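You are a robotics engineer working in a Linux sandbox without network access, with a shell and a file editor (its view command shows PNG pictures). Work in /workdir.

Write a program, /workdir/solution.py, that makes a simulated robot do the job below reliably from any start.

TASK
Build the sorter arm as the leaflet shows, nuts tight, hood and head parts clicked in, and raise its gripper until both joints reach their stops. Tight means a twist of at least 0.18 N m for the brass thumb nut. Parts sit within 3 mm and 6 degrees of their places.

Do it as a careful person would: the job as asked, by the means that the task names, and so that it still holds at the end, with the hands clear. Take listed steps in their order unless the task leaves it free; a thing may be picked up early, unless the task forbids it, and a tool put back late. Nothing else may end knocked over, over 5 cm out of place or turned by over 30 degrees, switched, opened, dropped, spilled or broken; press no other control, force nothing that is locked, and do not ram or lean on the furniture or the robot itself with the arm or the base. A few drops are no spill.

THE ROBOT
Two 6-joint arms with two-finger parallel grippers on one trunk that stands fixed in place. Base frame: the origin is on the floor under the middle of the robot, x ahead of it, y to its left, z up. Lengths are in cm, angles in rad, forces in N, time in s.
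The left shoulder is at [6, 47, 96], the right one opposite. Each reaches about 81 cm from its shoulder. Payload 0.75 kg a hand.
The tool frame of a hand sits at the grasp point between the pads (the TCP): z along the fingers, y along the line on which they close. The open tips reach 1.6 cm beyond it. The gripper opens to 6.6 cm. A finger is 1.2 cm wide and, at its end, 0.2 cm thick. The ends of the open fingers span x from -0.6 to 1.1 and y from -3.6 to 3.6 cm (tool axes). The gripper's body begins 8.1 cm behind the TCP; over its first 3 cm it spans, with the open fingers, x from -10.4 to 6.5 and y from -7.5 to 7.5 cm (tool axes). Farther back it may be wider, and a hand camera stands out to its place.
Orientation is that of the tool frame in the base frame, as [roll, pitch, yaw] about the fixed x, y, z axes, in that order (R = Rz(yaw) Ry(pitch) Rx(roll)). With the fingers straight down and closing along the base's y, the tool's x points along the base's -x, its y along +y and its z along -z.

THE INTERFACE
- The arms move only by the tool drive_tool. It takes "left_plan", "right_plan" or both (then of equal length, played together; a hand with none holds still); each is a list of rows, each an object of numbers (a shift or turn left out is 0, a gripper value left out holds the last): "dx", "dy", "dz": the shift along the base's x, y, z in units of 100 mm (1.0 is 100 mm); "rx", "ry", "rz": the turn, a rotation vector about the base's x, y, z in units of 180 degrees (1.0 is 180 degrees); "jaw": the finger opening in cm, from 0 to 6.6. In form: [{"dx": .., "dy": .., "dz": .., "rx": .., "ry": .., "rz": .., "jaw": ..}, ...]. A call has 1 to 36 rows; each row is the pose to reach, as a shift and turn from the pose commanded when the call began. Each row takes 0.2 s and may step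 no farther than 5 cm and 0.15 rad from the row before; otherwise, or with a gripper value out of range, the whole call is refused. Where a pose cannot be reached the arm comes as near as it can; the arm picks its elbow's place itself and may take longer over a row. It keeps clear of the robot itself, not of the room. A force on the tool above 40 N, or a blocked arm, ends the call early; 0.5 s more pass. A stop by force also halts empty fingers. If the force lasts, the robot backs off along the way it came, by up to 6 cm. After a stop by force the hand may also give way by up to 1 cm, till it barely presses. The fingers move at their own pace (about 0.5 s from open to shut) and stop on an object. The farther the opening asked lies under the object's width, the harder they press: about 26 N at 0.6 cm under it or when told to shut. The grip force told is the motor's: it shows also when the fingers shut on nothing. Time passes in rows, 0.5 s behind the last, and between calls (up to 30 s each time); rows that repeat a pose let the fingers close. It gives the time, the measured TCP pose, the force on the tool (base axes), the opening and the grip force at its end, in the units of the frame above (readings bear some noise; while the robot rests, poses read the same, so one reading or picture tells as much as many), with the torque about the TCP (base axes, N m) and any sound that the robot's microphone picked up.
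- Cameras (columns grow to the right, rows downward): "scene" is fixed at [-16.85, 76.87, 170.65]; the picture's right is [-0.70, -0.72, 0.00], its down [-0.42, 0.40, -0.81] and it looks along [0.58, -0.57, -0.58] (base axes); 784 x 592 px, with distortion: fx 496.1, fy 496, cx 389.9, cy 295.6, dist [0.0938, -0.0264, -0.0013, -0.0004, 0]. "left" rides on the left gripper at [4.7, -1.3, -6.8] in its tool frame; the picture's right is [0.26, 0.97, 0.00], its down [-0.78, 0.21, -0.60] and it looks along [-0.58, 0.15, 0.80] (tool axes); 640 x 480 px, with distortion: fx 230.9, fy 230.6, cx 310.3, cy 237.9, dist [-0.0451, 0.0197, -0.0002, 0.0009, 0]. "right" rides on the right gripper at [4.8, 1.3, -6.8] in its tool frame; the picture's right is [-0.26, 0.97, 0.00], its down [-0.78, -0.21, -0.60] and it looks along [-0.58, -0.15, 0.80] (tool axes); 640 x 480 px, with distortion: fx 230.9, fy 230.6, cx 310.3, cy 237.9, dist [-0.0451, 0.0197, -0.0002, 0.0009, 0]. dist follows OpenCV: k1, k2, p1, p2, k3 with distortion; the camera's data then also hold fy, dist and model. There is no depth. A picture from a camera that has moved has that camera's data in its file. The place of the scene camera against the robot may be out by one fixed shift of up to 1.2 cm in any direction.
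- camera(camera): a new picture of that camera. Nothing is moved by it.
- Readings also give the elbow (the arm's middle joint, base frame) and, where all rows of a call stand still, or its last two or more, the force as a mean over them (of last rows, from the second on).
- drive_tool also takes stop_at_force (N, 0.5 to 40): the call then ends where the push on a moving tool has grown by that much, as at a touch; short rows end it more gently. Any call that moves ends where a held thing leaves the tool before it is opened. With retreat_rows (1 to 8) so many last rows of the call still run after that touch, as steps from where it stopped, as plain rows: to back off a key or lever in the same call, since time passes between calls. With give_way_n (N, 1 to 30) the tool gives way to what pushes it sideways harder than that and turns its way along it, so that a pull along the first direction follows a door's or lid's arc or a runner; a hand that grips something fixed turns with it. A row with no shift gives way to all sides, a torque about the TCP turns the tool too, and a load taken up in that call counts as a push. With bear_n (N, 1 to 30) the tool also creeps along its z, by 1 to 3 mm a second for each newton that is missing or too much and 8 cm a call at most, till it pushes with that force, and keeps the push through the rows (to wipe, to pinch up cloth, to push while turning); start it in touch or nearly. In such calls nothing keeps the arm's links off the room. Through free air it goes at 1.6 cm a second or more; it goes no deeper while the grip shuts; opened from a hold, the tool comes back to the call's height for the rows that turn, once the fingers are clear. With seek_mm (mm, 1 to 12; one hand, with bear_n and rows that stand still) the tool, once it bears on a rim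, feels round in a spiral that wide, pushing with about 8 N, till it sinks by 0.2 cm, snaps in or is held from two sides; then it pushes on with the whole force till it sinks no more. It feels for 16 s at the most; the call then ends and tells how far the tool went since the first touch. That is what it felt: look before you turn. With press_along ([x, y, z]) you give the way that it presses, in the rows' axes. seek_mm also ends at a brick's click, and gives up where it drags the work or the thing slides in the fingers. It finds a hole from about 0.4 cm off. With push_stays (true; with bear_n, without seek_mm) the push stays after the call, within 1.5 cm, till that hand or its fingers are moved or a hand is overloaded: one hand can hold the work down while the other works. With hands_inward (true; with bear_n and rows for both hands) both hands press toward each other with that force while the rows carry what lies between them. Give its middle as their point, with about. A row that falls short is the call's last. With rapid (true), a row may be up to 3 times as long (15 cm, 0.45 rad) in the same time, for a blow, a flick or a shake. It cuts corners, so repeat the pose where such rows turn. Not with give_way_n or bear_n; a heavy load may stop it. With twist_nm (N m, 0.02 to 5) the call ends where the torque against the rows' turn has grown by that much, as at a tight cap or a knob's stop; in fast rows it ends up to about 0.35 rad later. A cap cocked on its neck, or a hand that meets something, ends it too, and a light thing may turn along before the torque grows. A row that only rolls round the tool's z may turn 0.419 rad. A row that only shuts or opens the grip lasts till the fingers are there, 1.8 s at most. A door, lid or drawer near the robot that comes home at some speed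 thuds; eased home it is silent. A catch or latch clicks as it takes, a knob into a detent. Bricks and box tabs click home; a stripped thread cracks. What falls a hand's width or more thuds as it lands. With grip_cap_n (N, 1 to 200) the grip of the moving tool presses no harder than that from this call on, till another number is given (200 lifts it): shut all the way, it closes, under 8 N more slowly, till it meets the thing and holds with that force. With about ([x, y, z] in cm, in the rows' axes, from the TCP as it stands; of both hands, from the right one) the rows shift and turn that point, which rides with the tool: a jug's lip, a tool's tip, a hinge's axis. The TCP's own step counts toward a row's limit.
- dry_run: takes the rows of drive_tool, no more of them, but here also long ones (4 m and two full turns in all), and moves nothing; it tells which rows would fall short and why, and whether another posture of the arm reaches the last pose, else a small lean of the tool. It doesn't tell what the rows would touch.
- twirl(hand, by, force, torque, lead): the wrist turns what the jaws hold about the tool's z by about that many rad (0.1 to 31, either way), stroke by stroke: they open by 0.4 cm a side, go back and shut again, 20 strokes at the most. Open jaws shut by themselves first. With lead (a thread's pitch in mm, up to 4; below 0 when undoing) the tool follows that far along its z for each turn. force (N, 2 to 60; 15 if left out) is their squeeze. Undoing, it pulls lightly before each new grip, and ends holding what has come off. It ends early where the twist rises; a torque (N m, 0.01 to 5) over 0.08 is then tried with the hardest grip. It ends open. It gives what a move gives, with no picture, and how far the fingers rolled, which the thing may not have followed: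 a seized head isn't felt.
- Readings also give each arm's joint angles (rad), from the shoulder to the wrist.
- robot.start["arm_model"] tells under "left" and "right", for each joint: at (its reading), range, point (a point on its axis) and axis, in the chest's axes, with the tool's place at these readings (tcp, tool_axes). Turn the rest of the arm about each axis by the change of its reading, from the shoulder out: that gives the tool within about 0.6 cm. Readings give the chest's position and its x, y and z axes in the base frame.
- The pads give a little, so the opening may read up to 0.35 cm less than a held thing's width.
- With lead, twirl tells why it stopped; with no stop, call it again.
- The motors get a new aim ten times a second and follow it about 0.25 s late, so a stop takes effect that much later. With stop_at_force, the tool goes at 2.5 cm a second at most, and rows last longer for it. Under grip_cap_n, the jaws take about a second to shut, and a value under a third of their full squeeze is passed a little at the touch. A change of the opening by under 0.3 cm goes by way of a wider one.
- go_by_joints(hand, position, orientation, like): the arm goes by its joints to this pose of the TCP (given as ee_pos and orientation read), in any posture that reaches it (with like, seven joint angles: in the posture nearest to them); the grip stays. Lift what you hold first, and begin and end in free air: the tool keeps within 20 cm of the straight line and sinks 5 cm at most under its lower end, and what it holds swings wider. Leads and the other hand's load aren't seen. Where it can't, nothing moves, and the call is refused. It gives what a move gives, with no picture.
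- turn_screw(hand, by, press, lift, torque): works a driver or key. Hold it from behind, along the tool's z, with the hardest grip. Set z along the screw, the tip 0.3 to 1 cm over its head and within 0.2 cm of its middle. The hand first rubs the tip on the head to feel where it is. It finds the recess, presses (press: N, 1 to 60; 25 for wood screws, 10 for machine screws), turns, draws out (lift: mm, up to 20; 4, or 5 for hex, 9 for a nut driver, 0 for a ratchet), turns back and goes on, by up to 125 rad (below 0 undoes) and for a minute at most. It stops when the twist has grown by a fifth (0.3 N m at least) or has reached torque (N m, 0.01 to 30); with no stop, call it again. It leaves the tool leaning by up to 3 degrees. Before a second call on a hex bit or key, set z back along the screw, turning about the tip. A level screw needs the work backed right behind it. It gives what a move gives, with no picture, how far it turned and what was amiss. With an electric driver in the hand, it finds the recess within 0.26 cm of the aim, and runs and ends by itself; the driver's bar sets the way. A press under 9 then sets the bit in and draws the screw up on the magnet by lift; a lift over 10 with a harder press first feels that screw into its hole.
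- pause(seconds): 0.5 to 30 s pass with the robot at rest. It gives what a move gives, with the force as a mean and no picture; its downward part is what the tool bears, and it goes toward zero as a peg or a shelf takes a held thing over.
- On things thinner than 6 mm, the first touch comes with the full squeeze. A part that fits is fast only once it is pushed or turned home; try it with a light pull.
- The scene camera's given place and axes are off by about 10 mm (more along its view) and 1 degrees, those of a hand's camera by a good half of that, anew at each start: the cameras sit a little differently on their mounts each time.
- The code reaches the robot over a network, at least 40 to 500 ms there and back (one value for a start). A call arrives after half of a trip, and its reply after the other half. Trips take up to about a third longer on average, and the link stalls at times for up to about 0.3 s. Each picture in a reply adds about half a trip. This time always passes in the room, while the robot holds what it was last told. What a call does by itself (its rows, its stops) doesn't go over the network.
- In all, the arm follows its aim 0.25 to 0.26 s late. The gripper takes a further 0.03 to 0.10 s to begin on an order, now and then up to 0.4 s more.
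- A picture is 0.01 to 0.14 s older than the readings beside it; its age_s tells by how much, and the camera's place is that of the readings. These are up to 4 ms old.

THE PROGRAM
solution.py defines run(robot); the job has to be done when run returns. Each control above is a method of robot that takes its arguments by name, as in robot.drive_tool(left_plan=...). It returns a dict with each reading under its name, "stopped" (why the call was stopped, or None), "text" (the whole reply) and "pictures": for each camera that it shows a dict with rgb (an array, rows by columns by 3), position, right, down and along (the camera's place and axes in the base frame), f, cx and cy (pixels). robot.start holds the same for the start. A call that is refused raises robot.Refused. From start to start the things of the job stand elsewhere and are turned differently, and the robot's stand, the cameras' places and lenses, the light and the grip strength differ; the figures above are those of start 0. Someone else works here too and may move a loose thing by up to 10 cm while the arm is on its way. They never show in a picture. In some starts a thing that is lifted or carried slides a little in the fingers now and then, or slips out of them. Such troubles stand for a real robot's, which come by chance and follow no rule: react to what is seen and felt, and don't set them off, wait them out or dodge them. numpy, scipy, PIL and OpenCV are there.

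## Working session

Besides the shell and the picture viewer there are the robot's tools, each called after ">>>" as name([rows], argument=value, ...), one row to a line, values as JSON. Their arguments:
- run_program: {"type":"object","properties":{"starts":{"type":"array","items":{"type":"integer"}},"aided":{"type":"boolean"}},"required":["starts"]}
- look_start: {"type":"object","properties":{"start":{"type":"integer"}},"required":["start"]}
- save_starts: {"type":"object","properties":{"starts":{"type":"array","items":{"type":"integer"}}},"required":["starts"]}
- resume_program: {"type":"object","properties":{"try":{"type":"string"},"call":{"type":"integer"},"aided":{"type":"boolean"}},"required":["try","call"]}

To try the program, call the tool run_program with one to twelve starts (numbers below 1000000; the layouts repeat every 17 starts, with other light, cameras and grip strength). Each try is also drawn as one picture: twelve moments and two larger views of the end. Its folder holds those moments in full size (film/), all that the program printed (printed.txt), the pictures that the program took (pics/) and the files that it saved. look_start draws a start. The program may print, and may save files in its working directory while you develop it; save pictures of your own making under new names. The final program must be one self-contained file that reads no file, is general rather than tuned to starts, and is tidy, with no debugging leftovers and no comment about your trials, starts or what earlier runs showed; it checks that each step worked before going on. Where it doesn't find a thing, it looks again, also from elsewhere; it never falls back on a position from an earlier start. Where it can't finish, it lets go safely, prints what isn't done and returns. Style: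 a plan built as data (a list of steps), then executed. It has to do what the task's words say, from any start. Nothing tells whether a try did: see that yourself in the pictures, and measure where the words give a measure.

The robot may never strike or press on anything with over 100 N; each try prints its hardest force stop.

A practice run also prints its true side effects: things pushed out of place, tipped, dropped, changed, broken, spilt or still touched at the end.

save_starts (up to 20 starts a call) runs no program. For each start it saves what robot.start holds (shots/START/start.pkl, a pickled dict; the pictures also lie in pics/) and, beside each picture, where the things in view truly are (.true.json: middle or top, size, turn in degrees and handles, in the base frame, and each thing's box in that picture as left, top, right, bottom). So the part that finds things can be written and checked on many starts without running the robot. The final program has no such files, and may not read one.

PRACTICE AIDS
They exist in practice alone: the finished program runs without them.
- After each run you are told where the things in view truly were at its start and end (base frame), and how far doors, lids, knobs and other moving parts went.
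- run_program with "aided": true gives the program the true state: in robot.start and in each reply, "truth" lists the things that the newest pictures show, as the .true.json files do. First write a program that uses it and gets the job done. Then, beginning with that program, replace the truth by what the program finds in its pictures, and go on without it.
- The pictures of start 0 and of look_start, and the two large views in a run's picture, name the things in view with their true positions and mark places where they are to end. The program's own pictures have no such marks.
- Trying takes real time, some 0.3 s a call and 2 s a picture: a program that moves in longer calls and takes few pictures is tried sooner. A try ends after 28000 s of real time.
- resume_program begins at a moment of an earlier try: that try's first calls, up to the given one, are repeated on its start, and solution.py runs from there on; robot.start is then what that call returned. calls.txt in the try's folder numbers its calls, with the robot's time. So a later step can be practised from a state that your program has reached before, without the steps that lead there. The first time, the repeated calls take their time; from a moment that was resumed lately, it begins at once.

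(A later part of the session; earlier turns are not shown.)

```bash
cd /workdir; cat dev/aid.py dev/log.py; cat dev/m3.py; cat dev/m2.py
```

```text
_S = {'robot': None, 'bench': None, 'keep': None, 'step': 0}
_NAMES={'large servo':'large servo','servo strap':'strap','turret servo':'turret servo','servo board':'servo board','battery pack':'battery','brass thumb nut':'thumb nut','board hood':'hood','wrist servo':'wrist servo','wrist camera':'wrist camera','claw gripper':'claw'}
_CENTRE={'large servo':(0,.35,1.25),'strap':(0,0,.3),'thumb nut':(0,0,.7),'turret servo':(0,0,3),'wrist servo':(0,0,1.6),'servo board':(0,0,.8),'battery':(0,0,1),'hood':(0,0,1.5),'wrist camera':(.3,0,2.2),'claw':(2.3,0,1.1)}
def _fmt(a):
    if isinstance(a, np.ndarray):
        if a.shape == (6,): return '[' + ' '.join(f'{v*10:.1f}' for v in a[:3]) + '|' + ' '.join(f'{v/DEG:.1f}' for v in a[3:]) + ']'
        return '[' + ' '.join(f'{v:.2f}' for v in a.ravel()) + ']'
    if isinstance(a, (float, np.floating)): return f'{a:.2f}'
    return str(a)
def note(*a):
    r = _S['robot']
    with open('notes.txt', 'a') as f: f.write(f'{r.n if r else 0} ' + ' '.join(_fmt(x) for x in a) + '\n')
def keep(tag, view, fit):
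    r = _S['robot']
    if r is None or not hasattr(fit, 'agree') or len(fit.agree) != len(fit.outline.points): return
    with open('fits.pkl', 'ab') as f:
        _pk.dump(dict(n=r.n, tag=tag, side=view.arm.side, frame=fit.frame, merit=fit.merit, score=fit.score, points=apply(fit.frame, fit.outline.points).astype('f4'), agree=fit.agree.astype('f4'), telling=fit.outline.telling.astype('i1')), f)
def describe(g):
    x = g.tool[:3, 0]; return f'{math.degrees(math.atan2(x[1], x[0])):.0f}/{math.degrees(math.asin(x[2])):.0f}'
def _truth(name, near):
    r = _S['robot']
    T = [t for t in r.truth if _NAMES.get(t['name']) == name]
    return min(T, key=lambda t: norm(np.array(t['centre']) - near)) if T else None
def check_truth(b, p):
    c = apply(p.frame, _CENTRE[p.kind.name]); T = [t for t in _S['robot'].seen if _NAMES.get(t['name']) == p.kind.name]
    if not T: return 0
    t = min(T, key=lambda t: norm(np.array(t['centre']) - c)); per = 360 / p.kind.folds
    return norm(np.array(t['centre']) - c) + abs((math.degrees(yaw_of(p.frame)) - t['yaw'] + per / 2) % per - per / 2) / 20
def true_error(b, p, target):
    r = _S['robot']; B = [t for t in r.seen if t['name'] == 'sorter arm base']
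    t = _truth(p.kind.name, apply(p.frame, _CENTRE[p.kind.name]))
    if not B or t is None: return ''
    base = pose([*B[-1]['centre'][:2], 75.6], rot_z(B[-1]['yaw'] * DEG))
    e = apply(inv(base), t['centre']) - apply(target, _CENTRE[p.kind.name]); per = 360 / p.kind.folds
    return 'T[' + ' '.join(f'{v*10:.1f}' for v in e) + f"|t{t.get('tilt', 0):.0f} {(t['yaw'] - math.degrees(yaw_of(base @ target)) + per / 2) % per - per / 2:.1f}]"
_ARM = 'errors in_hand mount aim sense order command bias reading angles gap force twist reply'.split()
def mark(tag):
    b, r = _S['bench'], _S['robot']
    if b is None: return
    d = dict(step=_S['step'], tag=tag, arms=[{**{k: getattr(a, k) for k in _ARM}, 'reply': {k: v for k, v in a.reply.items() if k not in ('pictures', 'truth')}, 'held': b.parts.index(a.held) if a.held else None} for a in b.arms],
             state=b.calibration.state, cov=b.calibration.covariance, tints=b.tints, base=b.base.frame, seen=r.seen[-40:] if tag == 'look' else r.seen, truth=r.truth, extra=getattr(b, 'extra', None),
             parts=[{**{k: v for k, v in vars(p).items() if k not in ('solid', 'kind')}, 'kind': p.kind.name} for p in b.parts])
    _os.makedirs('ck', exist_ok=True); _pk.dump(d, open(f'ck/{r.n}.pkl' if tag != 'look' else f'ck/{r.n}.look', 'wb'))
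    if tag != 'look': note('MARK', _S['step'], tag)
def restore(cls, robot, d):
    start = robot.start
    robot.start = {**start, 'pictures': {s: dict(right=(1, 0, 0), down=(0, 1, 0), along=(0, 0, 1), position=(0, 0, 0)) for s in ('left', 'right')}}
    for s in ('left', 'right'):
        for k, v in (('ee_pos', (30, 0, 100)), ('orientation', (3.1, 0, 3.1)), ('joint angles', [0] * 7), ('finger_gap', 0), ('gripper_force', 0), ('wrist_force', (0, 0, 0)), ('torque', (0, 0, 0))): robot.start.setdefault(f'{s}_{k}', v)
    relax, Arm.relax = Arm.relax, lambda s: None
    b = cls(robot); Arm.relax = relax
    b.parts = []
    for p in d['parts']:
        t = Thing(KINDS[p['kind']].solid, p['frame'], KINDS[p['kind']]); vars(t).update({k: v for k, v in p.items() if k != 'kind'}); b.parts.append(t)
    for a, s in zip(b.arms, d['arms']):
        a.bias = np.zeros(6); vars(a).update(s); a.held = None if s['held'] is None else b.parts[s['held']]
    b.calibration.state, b.calibration.covariance, b.tints, b.base.frame = d['state'], d['cov'], d['tints'], d['base']
    b.renew_landmarks(); robot.seen = d['seen']; robot.truth = d.get('truth', []); b.extra = d.get('extra'); _S['step'] = d['step']
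    return b
def begin(cls, robot):
    robot = _S['robot'] = Logged(robot)
    if _RESUME:
        import base64
        d = _pk.loads(base64.b64decode(_RESUME)); b = restore(cls, robot, d); robot.n = _RESUME_AT
    else: b = cls(robot)
    _S['bench'] = b
    return b


import pickle as _pk, time as _time, os as _os
class Logged:
    """dev wrapper: records every call"""
    def __init__(s,robot):
        s._r=robot; s.start=robot.start; s.Refused=robot.Refused; s.n=0; s.tag=''; s.truth=[]; s.seen=[]
        s.f=open('log.pkl','wb'); s._put('start',{},robot.start,0)
    def _put(s,name,kw,r,dt):
        d={k:v for k,v in r.items() if k!='pictures'}
        if r.get('truth'):
            s.truth=r['truth']
            for t in r['truth']:
                s.seen=[u for u in s.seen if not (u['name']==t['name'] and (t['name']=='sorter arm base' or norm(np.subtract(u['centre'],t['centre']))<1))][-150:]+[t]
        if r.get('pictures'):
            d['pictures']={c:{k:v for k,v in p.items() if k!='rgb'} for c,p in r['pictures'].items()}
        _pk.dump(dict(n=s.n,name=name,kw=kw,r=d,dt=dt,tag=s.tag),s.f); s.f.flush()
        if name!='camera' and name!='start':
            extra=r.get('stopped') or ''
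            for key in r:
                if not key.startswith(('left','right','chest','stop')) and key not in ('stopped','text','t','truth','pictures'): extra+=f' {key}={r[key]}'
            for line in r.get('text','').split('\n'):
                if line and not line.startswith(('left','right','chest','t:','stopped')) and line.split(':')[0] not in r: extra+=' // '+line
                if 'out of reach' in line: extra+=' // '+line
            if extra: note('   !',extra)
    def __getattr__(s,name):
        fn=getattr(s._r,name)
        def call(**kw):
            t=_time.time(); s.n+=1
            r=fn(**kw); s._put(name,kw,r,_time.time()-t); s.reply=r; return r
        return call


def fetch(b, seat):
    kind = KINDS[seat.kind]
    part = next(part for part in b.parts if part.kind is kind and not part.seated)
    for _ in range(3):
        leg = plan_leg(b, part, seat)
        note(seat.kind, leg.arm.side, describe(leg.grasp), leg.cost, 'relay' * (leg.rest is not None))
        b.pick(part, leg)
        arm = leg.arm
        if leg.rest is None:
            break
        b.lower(arm, inv(b.base.frame) @ leg.rest, 0.5)
        b.let_go(arm, leg.grasp)
    mark('held')
    return part, arm, leg.grasp

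def check(b, arm, part, seat):
    view = b.look(arm); base = b.sight_base(view)
    fit = b.sight_part(view, part, 0.3)
    note(' nut', base and base.score, fit and fit.merit, difference(inv(b.base.frame) @ part.frame, seat.frame), true_error(b, part, seat.frame))

def say(b, arm, tag, seat):
    note(tag, f'q6 {arm.angles[5]:.3f} lag {arm.angles[5] - arm.aim[5]:.3f} tw {arm.twist:.3f} gap {arm.gap:.2f}', arm.force, apply(inv(b.base.frame @ seat.frame) @ arm.tool, (0, 0, 1.2)) * 10, arm.reply['left_gripper_force'])

def nut(b, seat, strip):
    part, arm, grasp = fetch(b, seat)
    b.lower(arm, raised(seat.frame, 0.55), 0.1, 0.14)
    mark('on')
    note('joints', arm.angles.round(2).tolist(), [l for l in arm.reply['text'].split('\n') if 'allow' in l])
    say(b, arm, 'start', seat)
    for stroke in range(16):
        arm.roll(STROKE - arm.rolled)
        say(b, arm, f'roll{stroke}', seat)
        done = abs(arm.twist) > 0.12
        if stroke == 0: arm.relax()
        arm.grip(3.5); arm.held = None
        arm.roll((-0.5 if done else -STROKE) - arm.rolled)
        say(b, arm, 'back', seat)
        check(b, arm, part, seat)
        tip = apply(b.base.frame @ seat.frame, (0, 0, 1.0 + 1.2 * math.sin(tilt_of(arm.tool @ pose(axes=DOWN)))))
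        error = tip - apply(arm.tool, (0, 0, 1.2))
        if norm(error) > 0.2:
            arm.settle(pose(tip, arm.tool_at(arm.aim)[:3, :3]) @ pose((0, 0, -1.2)), 0.1, 2); arm.relax()
            say(b, arm, 'moved', seat)
        arm.grip(0.0, 200 if done else 10)
        say(b, arm, 'shut', seat)
        if arm.gap < 2: raise Trouble('lost')
        if done: break
    mark('down')
    for k in range(40 if strip else 20):
        arm.roll(0.03)
        say(b, arm, 'step', seat)
        if not strip and abs(arm.twist) > 0.26: break
    arm.grip(3.5)
    check(b, arm, part, seat)
    b.let_go(arm, grasp)
    b.settle_in(part, seat)

def run(robot):
    b = begin(Worker, robot)
    P = functools.partial
    steps = [b.find_base, b.survey] + [P(b.put, s) for s in STRAP_POSTS] + [P(nut, b, s, k) for k, s in enumerate(STUDS)]
    try:
        while _S['step'] < len(steps):
            steps[_S['step']]()
            _S['step'] += 1
            mark('step')
    except Trouble as e:
        note('TROUBLE', e); print(_S['step'], e)


def fetch(b, seat):
    kind = KINDS[seat.kind]
    part = next(part for part in b.parts if part.kind is kind and not part.seated)
    for _ in range(3):
        leg = plan_leg(b, part, seat)
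        note(seat.kind, leg.arm.side, describe(leg.grasp), leg.cost, 'relay' * (leg.rest is not None))
        b.pick(part, leg)
        arm = leg.arm
        if leg.rest is None:
            break
        b.lower(arm, inv(b.base.frame) @ leg.rest, 0.5)
        b.let_go(arm, leg.grasp)
    b.extra = (leg.grasp.tool, leg.grasp.width)
    mark('held')
    return part, arm, leg.grasp

def aligned(b, arm, target, entry):
    b.travel(arm, b.tool_for(arm, target, entry + HOVER))
    b.sight_work(arm, target)
    b.align(arm, target, entry + 0.6)
    mark('aligned')

def check(b, arm, part, seat):
    view = b.look(arm); b.sight_base(view)
    fit = b.sight_part(view, part, 0.3)
    note(' done', fit and fit.merit, difference(inv(b.base.frame) @ part.frame, seat.frame), true_error(b, part, seat.frame))

def force(arm): return np.array(arm.reply[arm.side + '_wrist_force'])

def nut(b, seat):
    part, arm, grasp = fetch(b, seat)
    aligned(b, arm, seat.frame, seat.entry)
    arm.touch_down(b.tool_for(arm, seat.frame, seat.entry - 0.3), 1.0)
    b.sight_work(arm, seat.frame, True); mark('on')
    for _ in range(4):
        r = b.robot.twirl(hand=arm.side, by=12.5, force=15, torque=0.25, lead=1.0)
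        arm.take(r); arm.resume(); arm.held = None
        note('twirled', arm.gap, arm.angles, difference(arm.tool, b.base.frame @ seat.frame @ grasp.tool))
        check(b, arm, part, seat)
        if r['stopped']: break
    b.let_go(arm, grasp)
    part.frame, part.seated = b.base.frame @ seat.frame, True

def click(b, seat):
    part, arm, grasp = fetch(b, seat)
    target = seat.frame @ landings(b, Room(b, part), seat, [arm], [grasp])[0].cant
    aligned(b, arm, target, seat.entry)
    for depth in [seat.entry - 0.8] * (seat.entry > 1) + [-0.2, -0.8, -1.5, -2.3]:
        arm.glide(b.tool_for(arm, target, depth), free=False, pace=0.5)
        b.sight_work(arm, target, True)
    arm.glide(b.tool_for(arm, target, -0.2), free=False, pace=0.5)
    b.let_go(arm, grasp)
    check(b, arm, part, seat)
    part.frame, part.seated = b.base.frame @ seat.frame, True

def run(robot):
    b = begin(Worker, robot)
    P = functools.partial
    steps = [b.find_base, b.survey] + [P(b.put, s) for s in (TURRET_POCKET, BATTERY_BAY, *CRADLES, *STRAP_POSTS)] + [P(nut, b, s) for s in STUDS] + [P(b.put, BOARD_PINS)] + [P(click, b, s) for s in [HOOD_PAD] + HEAD_POCKETS]
    try:
        while _S['step'] < len(steps):
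            steps[_S['step']]()
            _S['step'] += 1
            mark('step')
    except Trouble as e:
        note('TROUBLE', e); print(_S['step'], e)
```

```bash
cd /workdir; cat dev/lib.py; cat dev/t9.py; cat dev/show.py; cat dev/calls.py; cat dev/ed.py
```

```text
import sys,pickle,glob,time,json
sys.path.insert(0,'/workdir/dev')
def _load(*names):
    for n in names:
        f=glob.glob(f'/workdir/src/{n}_*.py')[0]
        exec(compile(open(f).read(),f,'exec'),globals())
import os
_load(*[n for n in os.environ.get('MODS','abcdefgh') if glob.glob(f'/workdir/src/{n}_*.py')])
from rd import read_log, rgb as withrgb
from sheet import sheet
from plot import panel, grid
np.set_printoptions(precision=2,suppress=True,linewidth=200)
def campose(p):
    u,_,vt=np.linalg.svd(np.array([p['right'],p['down'],p['along']],float).T); return pose(p['position'],u@vt)
def toolpose(r,side): return pose(r[side+'_ee_pos'],Rotation.from_euler('xyz',r[side+'_orientation']).as_matrix())
def overlay(pic,items,k=3,crop=None,pad=25,size=None,raw=None,turn=True):
    """items: (points in the camera frame, colours)"""
    im=np.clip(pic.rgb if raw is None else raw,0,255).astype('u1')
    px=[pic.pixels(ideal_of(p)) for p,c in items]
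    if crop is None: crop=(0,0,640,480)
    elif isinstance(crop,str):
        a=px[0] if len(px[0]) else np.array([[320,200]]); lo=a.min(0)-pad;hi=a.max(0)+pad
        if size: m=(lo+hi)/2;h=(hi-lo).max()/2;lo=m-h;hi=m+h
        crop=(*lo,*hi)
    if size: k=size/(crop[2]-crop[0])
    M=np.array([[k,0,-k*crop[0]],[0,k,-k*crop[1]]],float)
    im=cv2.warpAffine(im,M,(int(round((crop[2]-crop[0])*k)),int(round((crop[3]-crop[1])*k))),flags=cv2.INTER_CUBIC)
    for a,(p,c) in zip(px,items):
        c=np.broadcast_to(c,(len(a),3))
        for q,cc in zip(a,c): cv2.circle(im,(int((q[0]-crop[0])*k*16),int((q[1]-crop[1])*k*16)),int(16*(1.0 if k<3 else 1.3)),tuple(int(v) for v in cc),-1,cv2.LINE_AA,4)
    return im[::-1,::-1].copy() if turn else im
def fitdots(f):
    if not hasattr(f,'agree') or len(f.agree)!=len(f.outline.points): return (np.zeros((0,3)),(0,0,0))
    return (apply(f.frame,f.outline.points),np.where((f.agree>0.2)[:,None],(0,255,0),np.where((f.outline.telling>0)[:,None],(255,0,255),(0,200,255))))
def label(im,t):
    for i,s in enumerate(t.split('\n')):
        cv2.putText(im,s,(3,13+14*i),0,0.45,(0,0,0),3);cv2.putText(im,s,(3,13+14*i),0,0.45,(255,255,0),1)
    return im
def bundle(make,par,free,views,iters=6,reaches=None,psig=0.5,verbose=True):
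    """views: dicts pic, frame (solid in the camera), others(callable or list), sig; fits the free parameters and all the frames"""
    names=list(free); p0=np.array([par[n] for n in names])
    for it in range(iters):
        reach=(reaches or [4,4,3,3,2,2,2,2,2,2])[it]
        S=Solid(make(par)); dC=[]
        for n in names:
            q=dict(par);q[n]+=1e-3; dC.append((np.concatenate([np.r_[p[1],p[2]] for p in make(q)])-S.corners)/1e-3)
        dC=np.array(dC); K=len(names); A=np.eye(K)/psig**2; b=(p0-np.array([par[n] for n in names]))/psig**2; back=[]; rs=[]
        for v in views:
            pic=v['pic']; o=Outline(pic,S,v['frame'],v.get('others',()),2.5)
            if len(o.points)<10: back.append(None); continue
            off,q=o.measure(pic,v['frame'],reach)
            if 'mask' in v: q=q*v['mask'](o)
            P=apply(v['frame'],o.points); al=(ideal_of(P)*o.normal).sum(1); rate=np.c_[o.normal,-al]*(pic.focal/P[:,2:])
            c=P.mean(0); Jv=np.c_[rate,np.cross(P-c,rate)]; e=S.edges[o.edge]
            dP=dC[:,e[:,0]]*(1-o.share)[:,None]+dC[:,e[:,1]]*o.share[:,None]
            Jp=np.einsum('knj,nj->nk',dP,rate@v['frame'][:3,:3])
            w=q/(1+(off/(0.4*reach))**2)**2; rs.append(off[q>0.3])
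            H=(Jv.T*w)@Jv+np.diag(1/np.array(v.get('sig',[1,1,1,.1,.1,.1]))**2); B=(Jv.T*w)@Jp; g=(Jv.T*w)@off; Hi=np.linalg.inv(H)
            A+=(Jp.T*w)@Jp-B.T@Hi@B; b+=(Jp.T*w)@off-B.T@Hi@g; back.append((Hi,B,g,c))
        d=np.linalg.solve(A,b)
        for n,x in zip(names,d): par[n]+=x
        for v,k in zip(views,back):
            if k is None: continue
            s=k[0]@(k[2]-k[1]@d); v['frame']=nudged(pose(k[3]),s)@pose(-k[3])@v['frame']
        if verbose: print('it',it,'median |r|',np.median(abs(np.concatenate(rs))).round(3),len(np.concatenate(rs)))
    sd=np.sqrt(np.diag(np.linalg.inv(A)))
    print('  '.join(f'{n}={par[n]:.2f}'+(f'(~{s:.2f})' if s>0.03 else '') for n,s in zip(names,sd)))
    return par
def joints(r,side): return np.array(r[side+'_joint angles'])[[0,1,3,4,5,6]]
def chain(side): return Chain([6,47 if side=='left' else -47,96],-1 if side=='left' else 1)
def truebase(r):
    b=[t for t in r['truth'] if t['name']=='sorter arm base'][0]
    return pose([*b['centre'][:2],75.6],rot_z(b['yaw']*DEG))
def shots_of(L):
    """yields (entry, side, picture data, last readings)"""
    last=None
    for e in L:
        if 'left_finger_gap' in e['r']: last=e['r']
        if e['name']=='camera':
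            s=e['kw']['camera']; yield e,s,withrgb(e['r']['pictures'][s]),last
NAMES={'large servo':'large servo','servo strap':'strap','turret servo':'turret servo','servo board':'servo board','battery pack':'battery','brass thumb nut':'thumb nut','board hood':'hood','wrist servo':'wrist servo','wrist camera':'wrist camera','claw gripper':'claw'}
CENTRE={'large servo':(0,.35,1.25),'strap':(0,0,.3),'thumb nut':(0,0,.7),'turret servo':(0,0,3),'wrist servo':(0,0,1.6),'servo board':(0,0,.8),'battery':(0,0,1),'hood':(0,0,1.5),'wrist camera':(.3,0,2.2),'claw':(2.3,0,1.1)}
def truth_parts(things):
    return [(NAMES[t['name']],pose(t['centre'],rot_z(t['yaw']*DEG))@pose(-np.array(CENTRE[NAMES[t['name']]])),t.get('tilt',0)) for t in things if t['name'] in NAMES]
def layout(n):
    lay=pickle.load(open('/workdir/dev/layouts.pkl','rb'))
    if n%17 in lay: return lay[n%17]
    out=[]
    for c in ('scene','left','right'):
        for t in json.load(open(f'/workdir/shots/{n%17}/pics/000_{c}.true.json'))['things']:
            if not any(u['name']==t['name'] and norm(np.subtract(u['centre'],t['centre']))<0.5 for u in out): out.append(t)
    return out
class Replay:
    def __init__(s,L): s.start=L[0]['r']; s.next=None
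    def camera(s,camera): return s.next
def replay_survey(run):
    L=read_log(run); R=Replay(L); b=Bench(R); views=[]; known=False
    for e in L[1:]:
        if e['name']!='camera':
            for a in b.arms: a.take(e['r'])
            continue
        s=e['kw']['camera']; a=b.arms[s=='right']; withrgb(e['r']['pictures'][s]); R.next=e['r']; v=b.look(a)
        if e['tag']=='first':
            a.mount=inv(fit_mount(v).frame); f=(known and b.sight_base(v)) or b.search_base(v); known=known or bool(f)
        else: f=b.sight_base(v)
        v.fit=f; views.append(v)
    return b,views
exec(open('/workdir/dev/log.py').read()); exec(open('/workdir/dev/aid.py').read())
def note(*a): print(*[_fmt(x) for x in a])
def mark(*a): pass
def keep(*a): pass
class Dummy:
    def __init__(s): s.start={}; s.truth=[]; s.seen=[]; s.n=0
def load(run,n=None):
    if n is None: n=max(int(os.path.basename(f)[:-4]) for f in glob.glob(f'/workdir/runs/{run}/ck/*.pkl'))
    _S['robot']=r=Dummy(); return restore(Worker,r,pickle.load(open(f'/workdir/runs/{run}/ck/{n}.pkl','rb')))
@functools.lru_cache(None)
def picfiles(run):
    calls=[e['n'] for e in read_log(run) if e['name']=='camera']
    files=sorted(glob.glob(f'/workdir/runs/{run}/pics/*.png'),key=lambda f:int(os.path.basename(f).split('_')[0]))
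    files=[f for f in files if not os.path.basename(f).startswith('000')]
    return dict(zip(calls[::-1],files[::-1]))
def picdata(run,n):
    f=picfiles(run)[n]
    d=json.load(open(f[:-4]+'.json')); d['rgb']=cv2.imread(f)[...,::-1].copy(); return d
def read_fits(run):
    out=[]
    with open(f'/workdir/runs/{run}/fits.pkl','rb') as f:
        while True:
            try: out.append(pickle.load(f))
            except (EOFError,pickle.UnpicklingError): return out
def offset(run): return 0
def at_look(run,n):
    _S['robot']=r=Dummy(); b=restore(Worker,r,pickle.load(open(f'/workdir/runs/{run}/ck/{n}.look','rb'))); r.n=n
    side=picfiles(run)[n].split('_')[-1][:-4]; arm=b.arms[side=='right']
    return b,View(arm,picdata(run,n),b.tints[side])
from t6 import *
ORDER=[TURRET_POCKET,BATTERY_BAY]+SEATS[2:]
for n in map(int,sys.argv[1:]):
    b=bench_of(n); t0=time.time(); print(n,end=' ')
    for seat in ORDER:
        k=KINDS[seat.kind]; P=[p for p in b.parts if p.kind is k and not p.seated]; s=seat.kind[:2]+seat.kind[-2:]
        if not P: print(s,'absent',end=' | '); continue
        p=P[0]
        try:
            for i in range(3):
                t=time.time(); l=plan_leg(b,p,seat); s+=f' {l.arm.side[0]}{describe(l.grasp)}={l.cost:.1f}'+(f'[{time.time()-t:.0f}s]' if time.time()-t>4 else '')
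                if l.rest is None: break
                p.frame=l.rest; r=inv(b.base.frame)@l.rest; s+=f'>({r[0,3]:.0f},{r[1,3]:.0f})'
        except Trouble as e: s+=' FAIL '+str(e)
        print(s,end=' | '); p.frame=b.base.frame@seat.frame; p.seated=True
    print(f'{time.time()-t0:.0f}s')
from lib import *
# usage: show.py [size] run:n[:tag] ...   (n negative: from the end)
args=sys.argv[1:]; size=int(args.pop(0)) if args[0].isdigit() else 400; ims=[]; run=None
for a in args:
    p=a.split(':')
    if '_' in p[0]: run=p.pop(0).replace('_','_start'); F=read_fits(run)
    n=int(p[0]); mode=p[1] if len(p)>1 else ''
    if n<0: n=sorted({f['n'] for f in F})[n]
    fs=[f for f in F if f['n']==n]; d=picdata(run,n); pic=Picture(d)
    items=[(f['points'],np.where((f['agree']>0.2)[:,None],(0,255,0),np.where((f['telling']>0)[:,None],(255,0,255),(0,200,255)))) for f in fs[::-1]]
    if mode=='full' or not items: im=overlay(pic,items,crop=(0,0,640,480),size=size,raw=d['rgb'])
    else:
        if 'r' in mode: items=[(items[0][0],items[0][1])]; 
        im=overlay(pic,items,crop='auto',size=size,raw=np.clip(255*(d['rgb']/255.)**0.75,0,255),pad=60 if 'w' in mode else 25)
        if 'r' in mode:
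            px=pic.pixels(ideal_of(items[0][0])); pad=60 if 'w' in mode else 25; lo=px.min(0)-pad;hi=px.max(0)+pad;m=(lo+hi)/2;h=(hi-lo).max()/2
            im=overlay(pic,[],crop=(*(m-h),*(m+h)),size=size,raw=np.clip(255*(d['rgb']/255.)**0.75,0,255))
    ims.append(label(im,f"{run[-2:]}:{n} "+' '.join(f"{f['merit']:.2f}" for f in fs)))
sheet(ims,'/workdir/v/a.png',max(1,min(len(ims),1600//size)),1,False)
from lib import *
from lib import _fmt
run=sys.argv[1].replace('_','_start'); side={'l':'left','r':'right'}[sys.argv[2]]; a,b=int(sys.argv[3]),int(sys.argv[4]); last=None
for e in read_log(run):
    r=e['r']
    if side+'_ee_pos' in r:
        T=toolpose(r,side)
        if a<=e['n']<=b:
            rows=e['kw'].get(side+'_plan',[]); row=rows[-1] if rows else {}
            print(e['n'],e['name'][:5],len(rows),'cmd',_fmt(np.array([row.get(k,0)*s for k,s in zip(('dx','dy','dz','rx','ry','rz'),(10,10,10,np.pi,np.pi,np.pi))])),'got',_fmt(difference(T,last)),'F',np.array(r[side+'_wrist_force']),'g',r[side+'_finger_gap'],{k:v for k,v in e['kw'].items() if 'plan' not in k} or '',r['stopped'] or '')
        last=T
    elif a<=e['n']<=b: print(e['n'],e['name'])
def sub(f,a,b,n=1):
    f='/workdir/'+f if f[0]!='/' else f
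    s=open(f).read(); assert a in s,(f,a); open(f,'w').write(s.replace(a,b) if n==0 else s.replace(a,b,n))
def between(f,a,b,new):
    f='/workdir/'+f; s=open(f).read(); i=s.index(a); j=s.index(b,i) if b else len(s); open(f,'w').write(s[:i]+new+s[j:])
```

View /workdir/start0/pics/000_scene.png

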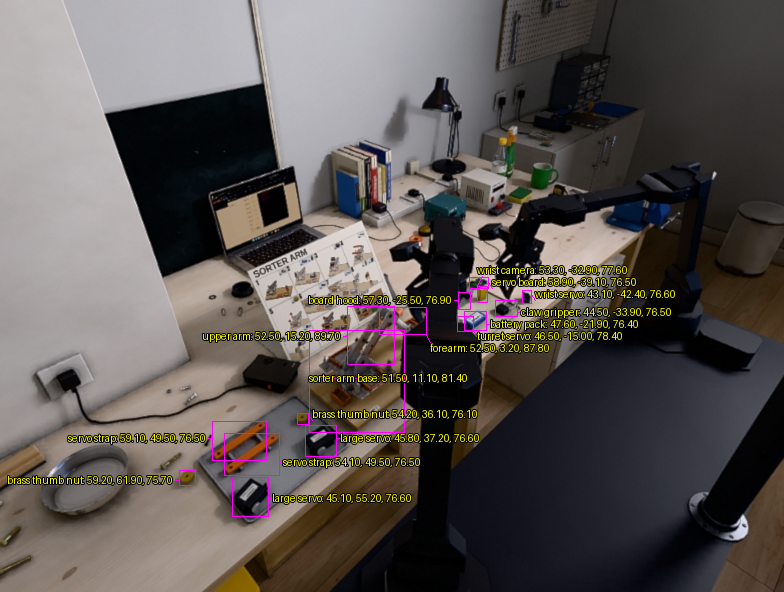

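```bash
cd /workdir; ls v | head -50; ls runs | tail -30; cat dev/t6.py; cat dev/u2.py
```

```text
a.png
b.png
c.png
o1.txt
o2.txt
sc0.png
sc1.png
008_start4
009_start17
009_start18
009_start19
009_start20
009_start21
009_start22
009_start23
009_start24
009_start25
010_start16
010_start20
010_start21
011_start16
011_start21
011_start24
012_start16
012_start21
012_start24
013_start16
013_start21
013_start24
014_start16
015_start1
015_start16
015_start5
016_start16
017_start1
017_start11
017_start16
from lib import *
class Fake:
    def __init__(s,start): s.start=start
def bench_of(n):
    b=Worker(Fake(pickle.load(open(f'/workdir/shots/{n}/start.pkl','rb')))); T=layout(n)
    t=[t for t in T if t['name']=='sorter arm base'][0]; b.base.frame=pose([*t['centre'][:2],75.6],rot_z(t['yaw']*DEG))
    b.parts=[Thing(KINDS[k].solid,f,KINDS[k]) for k,f,_ in truth_parts(T)]
    return b
SEATS=[BATTERY_BAY,TURRET_POCKET,*CRADLES,*STRAP_POSTS,*STUDS,BOARD_PINS,HOOD_PAD,*HEAD_POCKETS]
def describe(g):
    z=g.tool[:3,2]; x=g.tool[:3,0]; return f'{math.degrees(math.atan2(x[1],x[0])):.0f}/{math.degrees(math.asin(x[2])):.0f}'
if __name__=='__main__':
  for n in map(int,sys.argv[1:]):
    b=bench_of(n); b.parts=[]; t0=time.time(); print(n,b.base.frame[:2,3],end=' ')
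    for seat in SEATS:
        k=KINDS[seat.kind]; o=[(l.cost,l.arm,l.grasp,l.cant) for l in landings(b,Room(b),seat,b.arms,grasps_of(k))]
        print(seat.kind[:2]+seat.kind[-2:],*[next((f'{a.side[0]}{describe(g)}c{tilt_of(ca)/DEG:.0f}x{g.tool[0,3]:.1f}={c:.1f}' for c,a,g,ca in o if a is arm),'-') for arm in b.arms],end=' | ')
        b.parts.append(Thing(k.solid,b.base.frame@seat.frame,k,True))
    print(f'{time.time()-t0:.0f}s')
from lib import *
import lib
# re-runs the close-up part fits of runs; chained like in the program
ims=[]
for run in sys.argv[2:]:
    run=run.replace('_','_start'); F=[f for f in read_fits(run) if f['tag']=='part']; last=None
    for f in F:
        b,v=at_look(run,f['n']); c=(v.eye@f['frame'])[:3,3]; p=min(b.parts,key=lambda p:norm(p.frame[:3,3]-c))
        if sys.argv[1] not in p.kind.name: continue
        chained=last and last[0]==p.kind.name and f['n']-last[1]<6 and norm(last[2][:3,3]-c)<2
        if chained: p.frame=last[2]
        t=time.time(); fit=b.sight_part(v,p,0.3 if chained else 1.2); t=time.time()-t; last=(p.kind.name,f['n'],p.frame)
        T=lib._truth(p.kind.name,c); per=360/p.kind.folds
        print(run[-2:],f['n'],p.kind.name[:7],f"{f['merit']:.2f}->{fit.merit if fit else 0:.2f}",T and (np.round(10*(apply(p.frame,CENTRE[p.kind.name])-T['centre'])),round((yaw_of(p.frame)/DEG-T['yaw']+per/2)%per-per/2,1),round(tilt_of(p.frame)/DEG,1),T.get('tilt')),f'{t:.1f}s')
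        if fit: ims.append(label(overlay(v.picture,[fitdots(fit)],crop='auto',size=260),f"{run[-2:]}:{f['n']}"))
sheet(ims[:18],'/workdir/v/a.png',6,1,False)
```

```bash
cd /workdir; cat runs/017_start16/notes.txt | tail -150 | cut -c1-200
```

```text
141  nut 0.86 0.54 [1.3 0.2 1.9|0.0 0.0 0.1] T[1.0 -0.2 0.5|t0 -3.0]
142 shut q6 2.202 lag 0.002 tw 0.005 gap 2.50 [0.10 -0.70 0.70] [0.97 0.09 12.63] 8.90
143 roll8 q6 -2.184 lag 0.016 tw 0.131 gap 2.53 [1.60 -0.50 0.10] [-0.56 -0.34 12.45] 10.50
145 back q6 0.491 lag -0.009 tw 0.005 gap 3.56 [-0.60 -0.10 0.20] [1.74 1.13 13.04] 0.10
146  nut 0.90 0.67 [0.3 0.2 0.2|0.0 -0.2 0.2] T[1.0 -0.2 -0.5|t0 -5.0]
149 moved q6 0.497 lag -0.002 tw 0.016 gap 3.56 [2.40 -0.20 -1.00] [0.23 -0.32 11.25] 0.00
150 shut q6 0.503 lag 0.004 tw 0.011 gap 2.50 [0.40 -1.20 0.50] [0.42 -0.30 11.35] 32.60
150 MARK 4 down
151 step q6 0.498 lag 0.029 tw 0.131 gap 2.50 [-1.60 0.40 -0.40] [0.42 -0.31 11.35] 33.00
152 step q6 0.467 lag 0.028 tw 0.185 gap 2.50 [-0.40 -0.50 1.50] [0.36 -0.32 11.35] 32.40
153 step q6 0.435 lag 0.026 tw 0.170 gap 2.50 [0.10 -1.40 0.20] [0.42 -0.34 11.36] 33.30
154 step q6 0.409 lag 0.029 tw 0.241 gap 2.50 [-1.30 -0.30 0.50] [0.45 -0.37 11.35] 33.30
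155 step q6 0.387 lag 0.037 tw 0.203 gap 2.50 [0.10 -1.40 0.30] [0.37 -0.37 11.36] 33.50
156 step q6 0.356 lag 0.037 tw 0.293 gap 2.50 [1.30 -2.50 0.40] [0.31 -0.39 11.36] 32.80
158  nut 0.75 0.82 [0.5 0.6 -0.6|0.0 -0.1 0.3] T[1.0 -0.2 -0.5|t0 -4.0]
161 MARK 5 step
161 thumb nut left -0/0 0.07 
168  at [-0.7 0.0 -0.2|-0.1 -0.3 0.2]
169  gap -0.15
171  held 0.68 [-0.6 0.2 1.3|-0.3 0.8 0.0] -0.15
171 MARK 5 held
173   see 0.76 0.69 [0.1 -1.6 16.7|-0.2 0.5 -0.1] T[2.0 -0.8 18.0|t1 -5.0] F1
177   see 0.78 0.67 [-1.2 -0.2 5.4|-0.1 -1.0 0.4] T[1.0 0.2 7.0|t2 -4.0] F1
179   touch 0.84 0.63 [-0.9 -0.1 -1.2|-0.9 0.1 0.2] T[1.0 -0.8 0.0|t0 -4.0] F7
179 MARK 5 on
179 joints [0.81, 0.22, 1.91, -0.02, 1.05, 2.47] ["left joints allow a turn about the tool's z of: [5.411, -0.524]"]
179 start q6 2.466 lag -0.000 tw 0.034 gap 2.39 [-3.30 3.10 7.40] [-1.12 -0.78 13.19] 32.80
180 roll0 q6 -2.184 lag 0.016 tw 0.057 gap 2.40 [-2.10 3.20 5.30] [-0.04 -2.11 11.32] 32.80
183 back q6 2.197 lag -0.003 tw 0.010 gap 3.52 [0.10 1.30 -1.10] [-1.32 -0.59 11.87] 0.10
184  nut 0.69 0.61 [-0.1 0.2 4.5|-0.1 0.2 0.2] T[1.0 -0.8 5.5|t0 -1.0]
187 moved q6 2.207 lag 0.000 tw -0.028 gap 3.52 [-0.90 0.60 -0.30] [0.59 -1.29 11.64] 0.10
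188 shut q6 2.204 lag -0.002 tw -0.048 gap 2.53 [1.10 -0.60 -0.50] [0.50 -0.06 11.65] 8.60
189 roll1 q6 -2.195 lag 0.005 tw 0.069 gap 2.47 [0.80 0.50 -0.60] [0.26 -0.67 11.80] 10.00
191 back q6 2.195 lag -0.005 tw 0.031 gap 3.45 [1.60 0.40 0.00] [1.10 -0.35 12.15] 0.20
192  nut 0.67 0.60 [-0.1 0.2 3.8|-0.0 0.1 0.3] T[1.0 -0.8 4.5|t0 -1.0]
195 moved q6 2.198 lag 0.000 tw -0.010 gap 3.45 [-0.60 -0.20 -0.30] [-0.22 -1.16 10.75] 0.10
196 shut q6 2.193 lag -0.005 tw 0.009 gap 2.53 [1.60 -0.50 0.40] [-0.72 0.38 10.86] 9.20
197 roll2 q6 -2.195 lag 0.005 tw 0.009 gap 2.49 [2.50 -1.30 0.10] [-0.02 -0.26 10.62] 9.90
199 back q6 2.190 lag -0.010 tw 0.038 gap 3.47 [0.10 -0.50 -0.20] [0.33 0.49 10.77] 0.00
200  nut 0.67 0.61 [0.1 0.1 3.4|-0.0 0.0 0.2] T[1.0 -0.8 3.5|t0 -3.0]
201 shut q6 2.198 lag -0.002 tw -0.008 gap 2.53 [0.80 0.20 0.00] [-0.20 0.39 10.67] 9.20
202 roll3 q6 -2.189 lag 0.011 tw 0.038 gap 2.46 [2.40 -1.70 -0.30] [-0.11 -0.04 10.53] 9.80
204 back q6 2.199 lag -0.001 tw -0.042 gap 3.48 [0.80 -1.30 -0.70] [-1.47 -0.54 10.85] 0.20
205  nut 0.68 0.56 [0.3 0.1 2.9|-0.1 0.1 0.1] T[1.0 -0.8 3.5|t0 -3.0]
206 shut q6 2.199 lag -0.001 tw -0.000 gap 2.55 [0.70 -0.50 -0.50] [-1.22 0.62 11.37] 8.90
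207 roll4 q6 -2.192 lag 0.008 tw 0.059 gap 2.54 [0.20 0.40 0.80] [0.19 -1.58 11.02] 8.80
209 back q6 2.197 lag -0.003 tw 0.020 gap 3.54 [-0.10 0.30 0.20] [-0.70 -0.39 11.27] 0.10
210  nut 0.67 0.56 [0.3 0.1 2.2|-0.1 0.1 0.0] T[1.0 -0.8 2.5|t0 0.0]
211 shut q6 2.197 lag -0.003 tw 0.026 gap 2.54 [0.50 0.00 1.10] [-0.32 0.47 11.12] 10.20
212 roll5 q6 -2.197 lag 0.003 tw 0.019 gap 2.55 [1.90 -0.60 0.40] [-0.04 -0.81 10.86] 9.20
214 back q6 2.192 lag -0.008 tw -0.021 gap 3.55 [0.80 -1.60 -0.10] [-0.08 0.39 11.13] 0.00
215  nut 0.67 0.55 [0.2 0.1 1.5|-0.1 0.1 0.1] T[1.0 -0.8 1.5|t0 -2.0]
216 shut q6 2.198 lag -0.002 tw -0.050 gap 2.45 [0.30 -1.70 -0.80] [-0.15 0.27 11.05] 8.80
217 roll6 q6 -2.196 lag 0.004 tw 0.040 gap 2.45 [1.70 -0.40 -0.60] [-0.07 -0.40 10.79] 9.20
219 back q6 2.200 lag 0.000 tw 0.009 gap 3.50 [0.50 -0.80 -0.50] [-0.47 0.15 11.24] 0.10
220  nut 0.69 0.57 [0.4 0.1 1.1|-0.0 0.1 0.2] T[1.0 0.2 1.5|t0 -2.0]
221 shut q6 2.200 lag -0.000 tw -0.043 gap 2.55 [1.80 -1.20 0.40] [-0.34 0.32 11.34] 8.40
222 roll7 q6 -2.194 lag 0.006 tw 0.001 gap 2.51 [1.20 1.00 0.80] [0.48 -1.05 11.09] 8.60
224 back q6 2.192 lag -0.008 tw -0.069 gap 3.49 [-0.90 0.60 -0.50] [0.29 -0.38 11.24] 0.00
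225  nut 0.65 0.56 [0.4 0.2 0.2|-0.1 0.1 0.1] T[1.0 0.2 0.5|t0 -4.0]
226 shut q6 2.192 lag -0.008 tw -0.061 gap 2.57 [1.30 -2.10 -0.30] [0.46 0.21 11.17] 7.20
227 roll8 q6 -2.190 lag 0.010 tw 0.063 gap 2.10 [9.30 -5.40 -0.50] [-0.99 7.61 12.49] 9.80
229 back q6 2.198 lag -0.002 tw -0.017 gap 3.50 [0.30 -0.70 0.30] [-0.70 0.52 11.47] 0.10
230  nut 0.68 0.56 [0.5 0.1 -0.1|-0.1 0.1 -0.1] T[1.0 0.2 -0.5|t0 -5.0]
231 shut q6 2.196 lag -0.004 tw 0.024 gap 2.53 [-1.10 1.00 0.50] [-0.42 0.38 11.64] 8.90
232    ! stopped in row 8 (left hand): the held thing left the tool; the commanded pose is now the measured one
233 roll9 q6 -0.129 lag -0.000 tw -0.010 gap 0.02 [0.10 1.10 -0.70] [-10.76 -8.21 10.98] 15.40
235 back q6 2.155 lag -0.045 tw -0.375 gap 3.50 [-4.20 -12.60 -1.30] [7.87 -25.67 11.58] 0.00
236  nut 0.85 0.77 [0.1 0.8 0.2|-0.1 0.0 0.1] T[0.0 0.2 -0.5|t0 3.0]
238 moved q6 2.202 lag 0.001 tw -0.007 gap 3.50 [-0.80 0.30 -0.40] [0.56 0.52 9.07] 0.10
239 shut q6 2.202 lag 0.001 tw 0.057 gap 2.52 [-1.70 0.40 0.30] [0.56 0.52 9.18] 8.50
240    ! stopped in row 8 (left hand): the held thing left the tool; the commanded pose is now the measured one
241 roll10 q6 0.020 lag -0.002 tw -0.045 gap 0.01 [-0.90 -0.40 -0.20] [-3.05 -13.40 10.88] 15.50
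243 back q6 2.164 lag -0.036 tw -0.295 gap 3.51 [-2.60 -9.70 -1.80] [7.79 -23.65 11.79] 0.60
244  nut 0.85 0.61 [0.2 1.3 -0.4|-0.2 0.1 0.5] T[-0.2 0.7 -0.5|t0 2.0]
247 moved q6 2.176 lag -0.001 tw -0.001 gap 3.50 [2.20 -1.30 0.10] [-0.84 1.71 10.01] 0.10
248 shut q6 2.178 lag 0.002 tw -0.023 gap 2.52 [0.40 0.50 0.00] [-0.63 1.50 10.11] 9.40
249    ! stopped in row 8 (left hand): the held thing left the tool; the commanded pose is now the measured one
250 roll11 q6 -0.206 lag 0.002 tw -0.019 gap 0.00 [0.20 -0.10 -0.70] [-5.25 -11.09 12.53] 15.00
252 back q6 2.173 lag -0.027 tw -0.219 gap 3.48 [-3.20 -10.10 -1.10] [7.32 -24.44 13.78] 0.10
253  nut 0.83 0.61 [-0.5 1.9 -1.2|-0.3 0.2 1.0] T[0.6 0.3 -0.5|t0 2.0]
256 moved q6 2.186 lag 0.001 tw -0.026 gap 3.48 [0.50 -1.20 0.10] [-0.16 0.76 10.61] 0.20
257 shut q6 2.186 lag 0.000 tw -0.067 gap 2.54 [2.60 -2.10 -0.10] [0.60 1.73 10.01] 9.00
258    ! stopped in row 8 (left hand): the held thing left the tool; the commanded pose is now the measured one
259 roll12 q6 -0.252 lag 0.004 tw -0.027 gap 0.00 [-0.20 0.10 -0.60] [-6.13 -10.24 14.25] 15.00
261 back q6 2.181 lag -0.019 tw -0.221 gap 3.48 [-1.30 -8.90 -0.50] [6.48 -21.88 16.63] 0.10
262  nut 0.82 0.77 [-1.5 2.3 -2.0|-0.2 0.3 1.7] T[0.3 0.8 -0.5|t0 0.0]
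265 moved q6 2.191 lag -0.001 tw -0.013 gap 3.51 [1.40 -0.90 0.20] [-0.35 -0.61 12.42] 0.00
266 shut q6 2.190 lag -0.003 tw -0.059 gap 2.58 [5.10 -3.20 -0.30] [-0.43 2.16 12.03] 9.20
267 roll13 q6 -2.186 lag 0.014 tw 0.113 gap 0.93 [11.00 -6.20 -2.90] [-5.41 10.69 13.18] 3.90
269 back q6 2.196 lag -0.004 tw -0.039 gap 3.55 [0.70 -0.90 0.50] [-0.03 -1.91 11.72] 0.10
270  nut 0.83 0.60 [-1.0 0.7 -0.9|-0.4 0.3 2.0] T[0.6 0.3 -0.5|t0 -2.0]
273 moved q6 2.211 lag -0.002 tw -0.013 gap 3.55 [0.20 0.90 -0.80] [1.13 -0.07 13.75] 0.10
274 shut q6 2.211 lag -0.003 tw -0.028 gap 2.55 [3.00 -2.10 0.00] [1.15 1.11 13.44] 8.40
275    ! stopped in row 8 (left hand): the held thing left the tool; the commanded pose is now the measured one
276 roll14 q6 -0.055 lag 0.002 tw -0.017 gap 0.01 [1.50 -1.20 -0.10] [-2.74 -14.81 17.11] 22.00
278 back q6 2.163 lag -0.037 tw -0.309 gap 3.58 [-0.20 -10.50 -4.50] [9.01 -24.34 17.09] 2.40
279  nut 0.78 0.78 [-1.5 1.5 -1.3|-0.1 0.1 2.3] T[-0.4 1.3 -0.5|t0 -4.0]
282 moved q6 2.183 lag 0.000 tw 0.000 gap 3.51 [-0.50 1.20 -1.00] [-1.12 -0.30 12.51] 0.20
283 shut q6 2.182 lag -0.000 tw -0.032 gap 2.65 [3.70 -2.20 -0.40] [-0.46 1.67 12.21] 9.30
284    ! stopped in row 8 (left hand): the held thing left the tool; the commanded pose is now the measured one
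285 roll15 q6 -0.066 lag 0.000 tw 0.012 gap 0.00 [0.50 0.40 -1.50] [-3.10 -15.23 17.76] 13.00
287 back q6 2.171 lag -0.029 tw -0.287 gap 3.57 [0.70 -10.80 -3.90] [9.77 -24.46 17.76] 2.60
288  nut 0.67 0.71 [-2.7 1.6 -2.5|-0.1 0.1 2.8] T[1.3 -0.1 -0.5|t0 4.0]
290 moved q6 2.185 lag 0.002 tw -0.019 gap 3.51 [2.00 -1.90 0.40] [0.96 0.16 13.51] 0.00
291 shut q6 2.184 lag 0.001 tw -0.047 gap 2.68 [4.20 -3.40 -0.10] [1.22 2.01 13.30] 8.20
291 MARK 5 down
292 step q6 2.163 lag 0.010 tw 0.024 gap 2.67 [2.70 -1.70 -0.30] [1.22 2.02 13.29] 7.60
293 step q6 2.130 lag 0.007 tw 0.002 gap 2.67 [2.70 -2.70 -0.20] [0.93 2.04 13.48] 9.40
294 step q6 2.102 lag 0.009 tw 0.019 gap 2.61 [2.70 -2.60 -0.50] [0.86 2.19 13.46] 9.10
295 step q6 2.073 lag 0.011 tw 0.001 gap 2.60 [3.20 -0.40 0.60] [0.76 2.12 13.55] 9.00
296 step q6 2.043 lag 0.011 tw 0.029 gap 2.60 [2.60 -0.50 -0.10] [0.80 1.85 13.64] 8.80
297 step q6 2.022 lag 0.019 tw 0.047 gap 2.60 [4.50 -2.20 -0.20] [0.63 1.98 13.63] 8.50
298 step q6 1.982 lag 0.010 tw 0.033 gap 2.65 [0.70 0.10 -0.40] [0.36 2.20 13.81] 8.40
299 step q6 1.964 lag 0.022 tw 0.082 gap 2.59 [4.40 -2.20 0.20] [0.34 2.51 13.80] 8.80
300 step q6 1.935 lag 0.023 tw 0.063 gap 2.59 [2.70 -2.00 0.40] [0.27 2.53 13.89] 8.50
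301 step q6 1.905 lag 0.022 tw 0.090 gap 2.59 [4.20 -1.80 0.00] [0.44 2.46 13.87] 9.50
302 step q6 1.878 lag 0.026 tw 0.085 gap 2.60 [5.00 -2.30 0.20] [0.47 2.50 13.96] 9.30
303 step q6 1.847 lag 0.024 tw 0.128 gap 2.65 [1.50 0.80 0.60] [0.83 2.32 14.05] 10.10
304 step q6 1.812 lag 0.020 tw 0.106 gap 2.65 [1.50 0.00 -0.90] [1.07 2.22 14.03] 10.10
305 step q6 1.785 lag 0.023 tw 0.111 gap 2.66 [1.10 -2.10 -0.60] [1.32 2.04 14.12] 10.00
306 step q6 1.756 lag 0.023 tw 0.106 gap 2.66 [1.10 -0.60 0.50] [1.68 1.75 14.10] 10.10
307 step q6 1.713 lag 0.010 tw 0.024 gap 2.65 [1.80 -0.80 -0.70] [2.25 1.09 13.98] 9.60
308 step q6 1.682 lag 0.010 tw 0.038 gap 2.64 [0.10 -0.80 -0.20] [2.51 0.69 13.96] 9.00
309 step q6 1.651 lag 0.008 tw 0.014 gap 2.60 [-0.90 0.20 0.10] [2.85 0.39 13.95] 8.20
310 step q6 1.626 lag 0.014 tw 0.033 gap 2.59 [-0.30 -0.40 -0.50] [3.02 0.02 13.94] 7.70
311 step q6 1.600 lag 0.017 tw 0.085 gap 2.59 [-1.30 0.10 0.20] [3.25 -0.28 14.23] 7.50
312 step q6 1.572 lag 0.019 tw 0.106 gap 2.59 [-1.00 -0.20 0.20] [3.52 -0.67 14.22] 10.30
313 step q6 1.533 lag 0.010 tw 0.028 gap 2.03 [-3.10 -1.20 1.80] [7.04 -5.08 14.70] 8.50
314 step q6 1.504 lag 0.012 tw 0.040 gap 1.96 [-2.00 -1.30 -0.10] [7.36 -5.62 14.69] 7.80
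315    ! stopped in row 3 (left hand): the held thing left the tool; the commanded pose is now the measured one
316 step q6 1.472 lag 0.001 tw -0.034 gap 0.00 [2.30 -3.40 -0.50] [10.43 -10.62 15.59] 0.20
317 step q6 1.448 lag 0.007 tw 0.033 gap 0.00 [0.00 0.00 -0.20] [10.26 -11.29 15.67] 0.00
318 step q6 1.423 lag 0.012 tw 0.005 gap 0.00 [-0.10 0.70 -1.10] [9.96 -11.63 16.07] 0.50
319 step q6 1.394 lag 0.013 tw -0.004 gap 0.00 [2.40 -1.50 0.20] [10.45 -11.26 15.86] 0.40
320 step q6 1.363 lag 0.012 tw 0.002 gap 0.00 [-0.10 0.30 -1.50] [10.56 -11.27 15.95] 0.00
321 step q6 1.336 lag 0.015 tw -0.007 gap 0.00 [-0.60 0.60 -1.10] [10.81 -11.59 16.14] 0.50
322 step q6 1.304 lag 0.013 tw 0.032 gap 0.00 [-0.20 0.80 -0.50] [11.09 -11.93 16.22] 0.70
323 step q6 1.273 lag 0.012 tw -0.008 gap 0.00 [-0.30 -0.60 -0.60] [11.25 -11.91 16.32] 0.00
324 step q6 1.241 lag 0.010 tw 0.033 gap 0.00 [-0.30 -0.10 -0.70] [11.28 -11.91 16.41] 0.00
325 step q6 1.209 lag 0.008 tw 0.028 gap 0.00 [0.00 -0.30 -0.20] [11.33 -11.92 16.50] 0.10
326 step q6 1.179 lag 0.008 tw 0.000 gap 0.00 [0.40 -2.20 -0.20] [11.49 -11.91 16.59] 0.00
327 step q6 1.154 lag 0.013 tw -0.012 gap 0.00 [-0.40 0.20 0.20] [11.64 -12.00 16.58] 0.80
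328 step q6 1.119 lag 0.009 tw 0.009 gap 0.00 [1.00 -0.20 0.20] [11.79 -12.02 16.67] 0.50
329 step q6 1.094 lag 0.013 tw 0.008 gap 0.00 [-0.20 -0.10 0.20] [11.85 -12.04 16.66] 0.00
330 step q6 1.058 lag 0.007 tw -0.006 gap 0.00 [1.00 -0.60 -0.10] [11.96 -11.76 16.55] 0.30
331 step q6 1.027 lag 0.006 tw 0.013 gap 0.00 [0.30 0.00 0.60] [12.03 -11.74 16.64] 0.40
332 step q6 0.998 lag 0.008 tw -0.007 gap 0.00 [0.20 -1.00 -0.90] [12.09 -11.76 16.74] 0.40
334  nut 0.71 0.61 [-1.0 2.2 -2.4|0.1 -0.2 3.7] T[0.3 -0.2 -0.5|t0 4.0]
337 MARK 6 step
```

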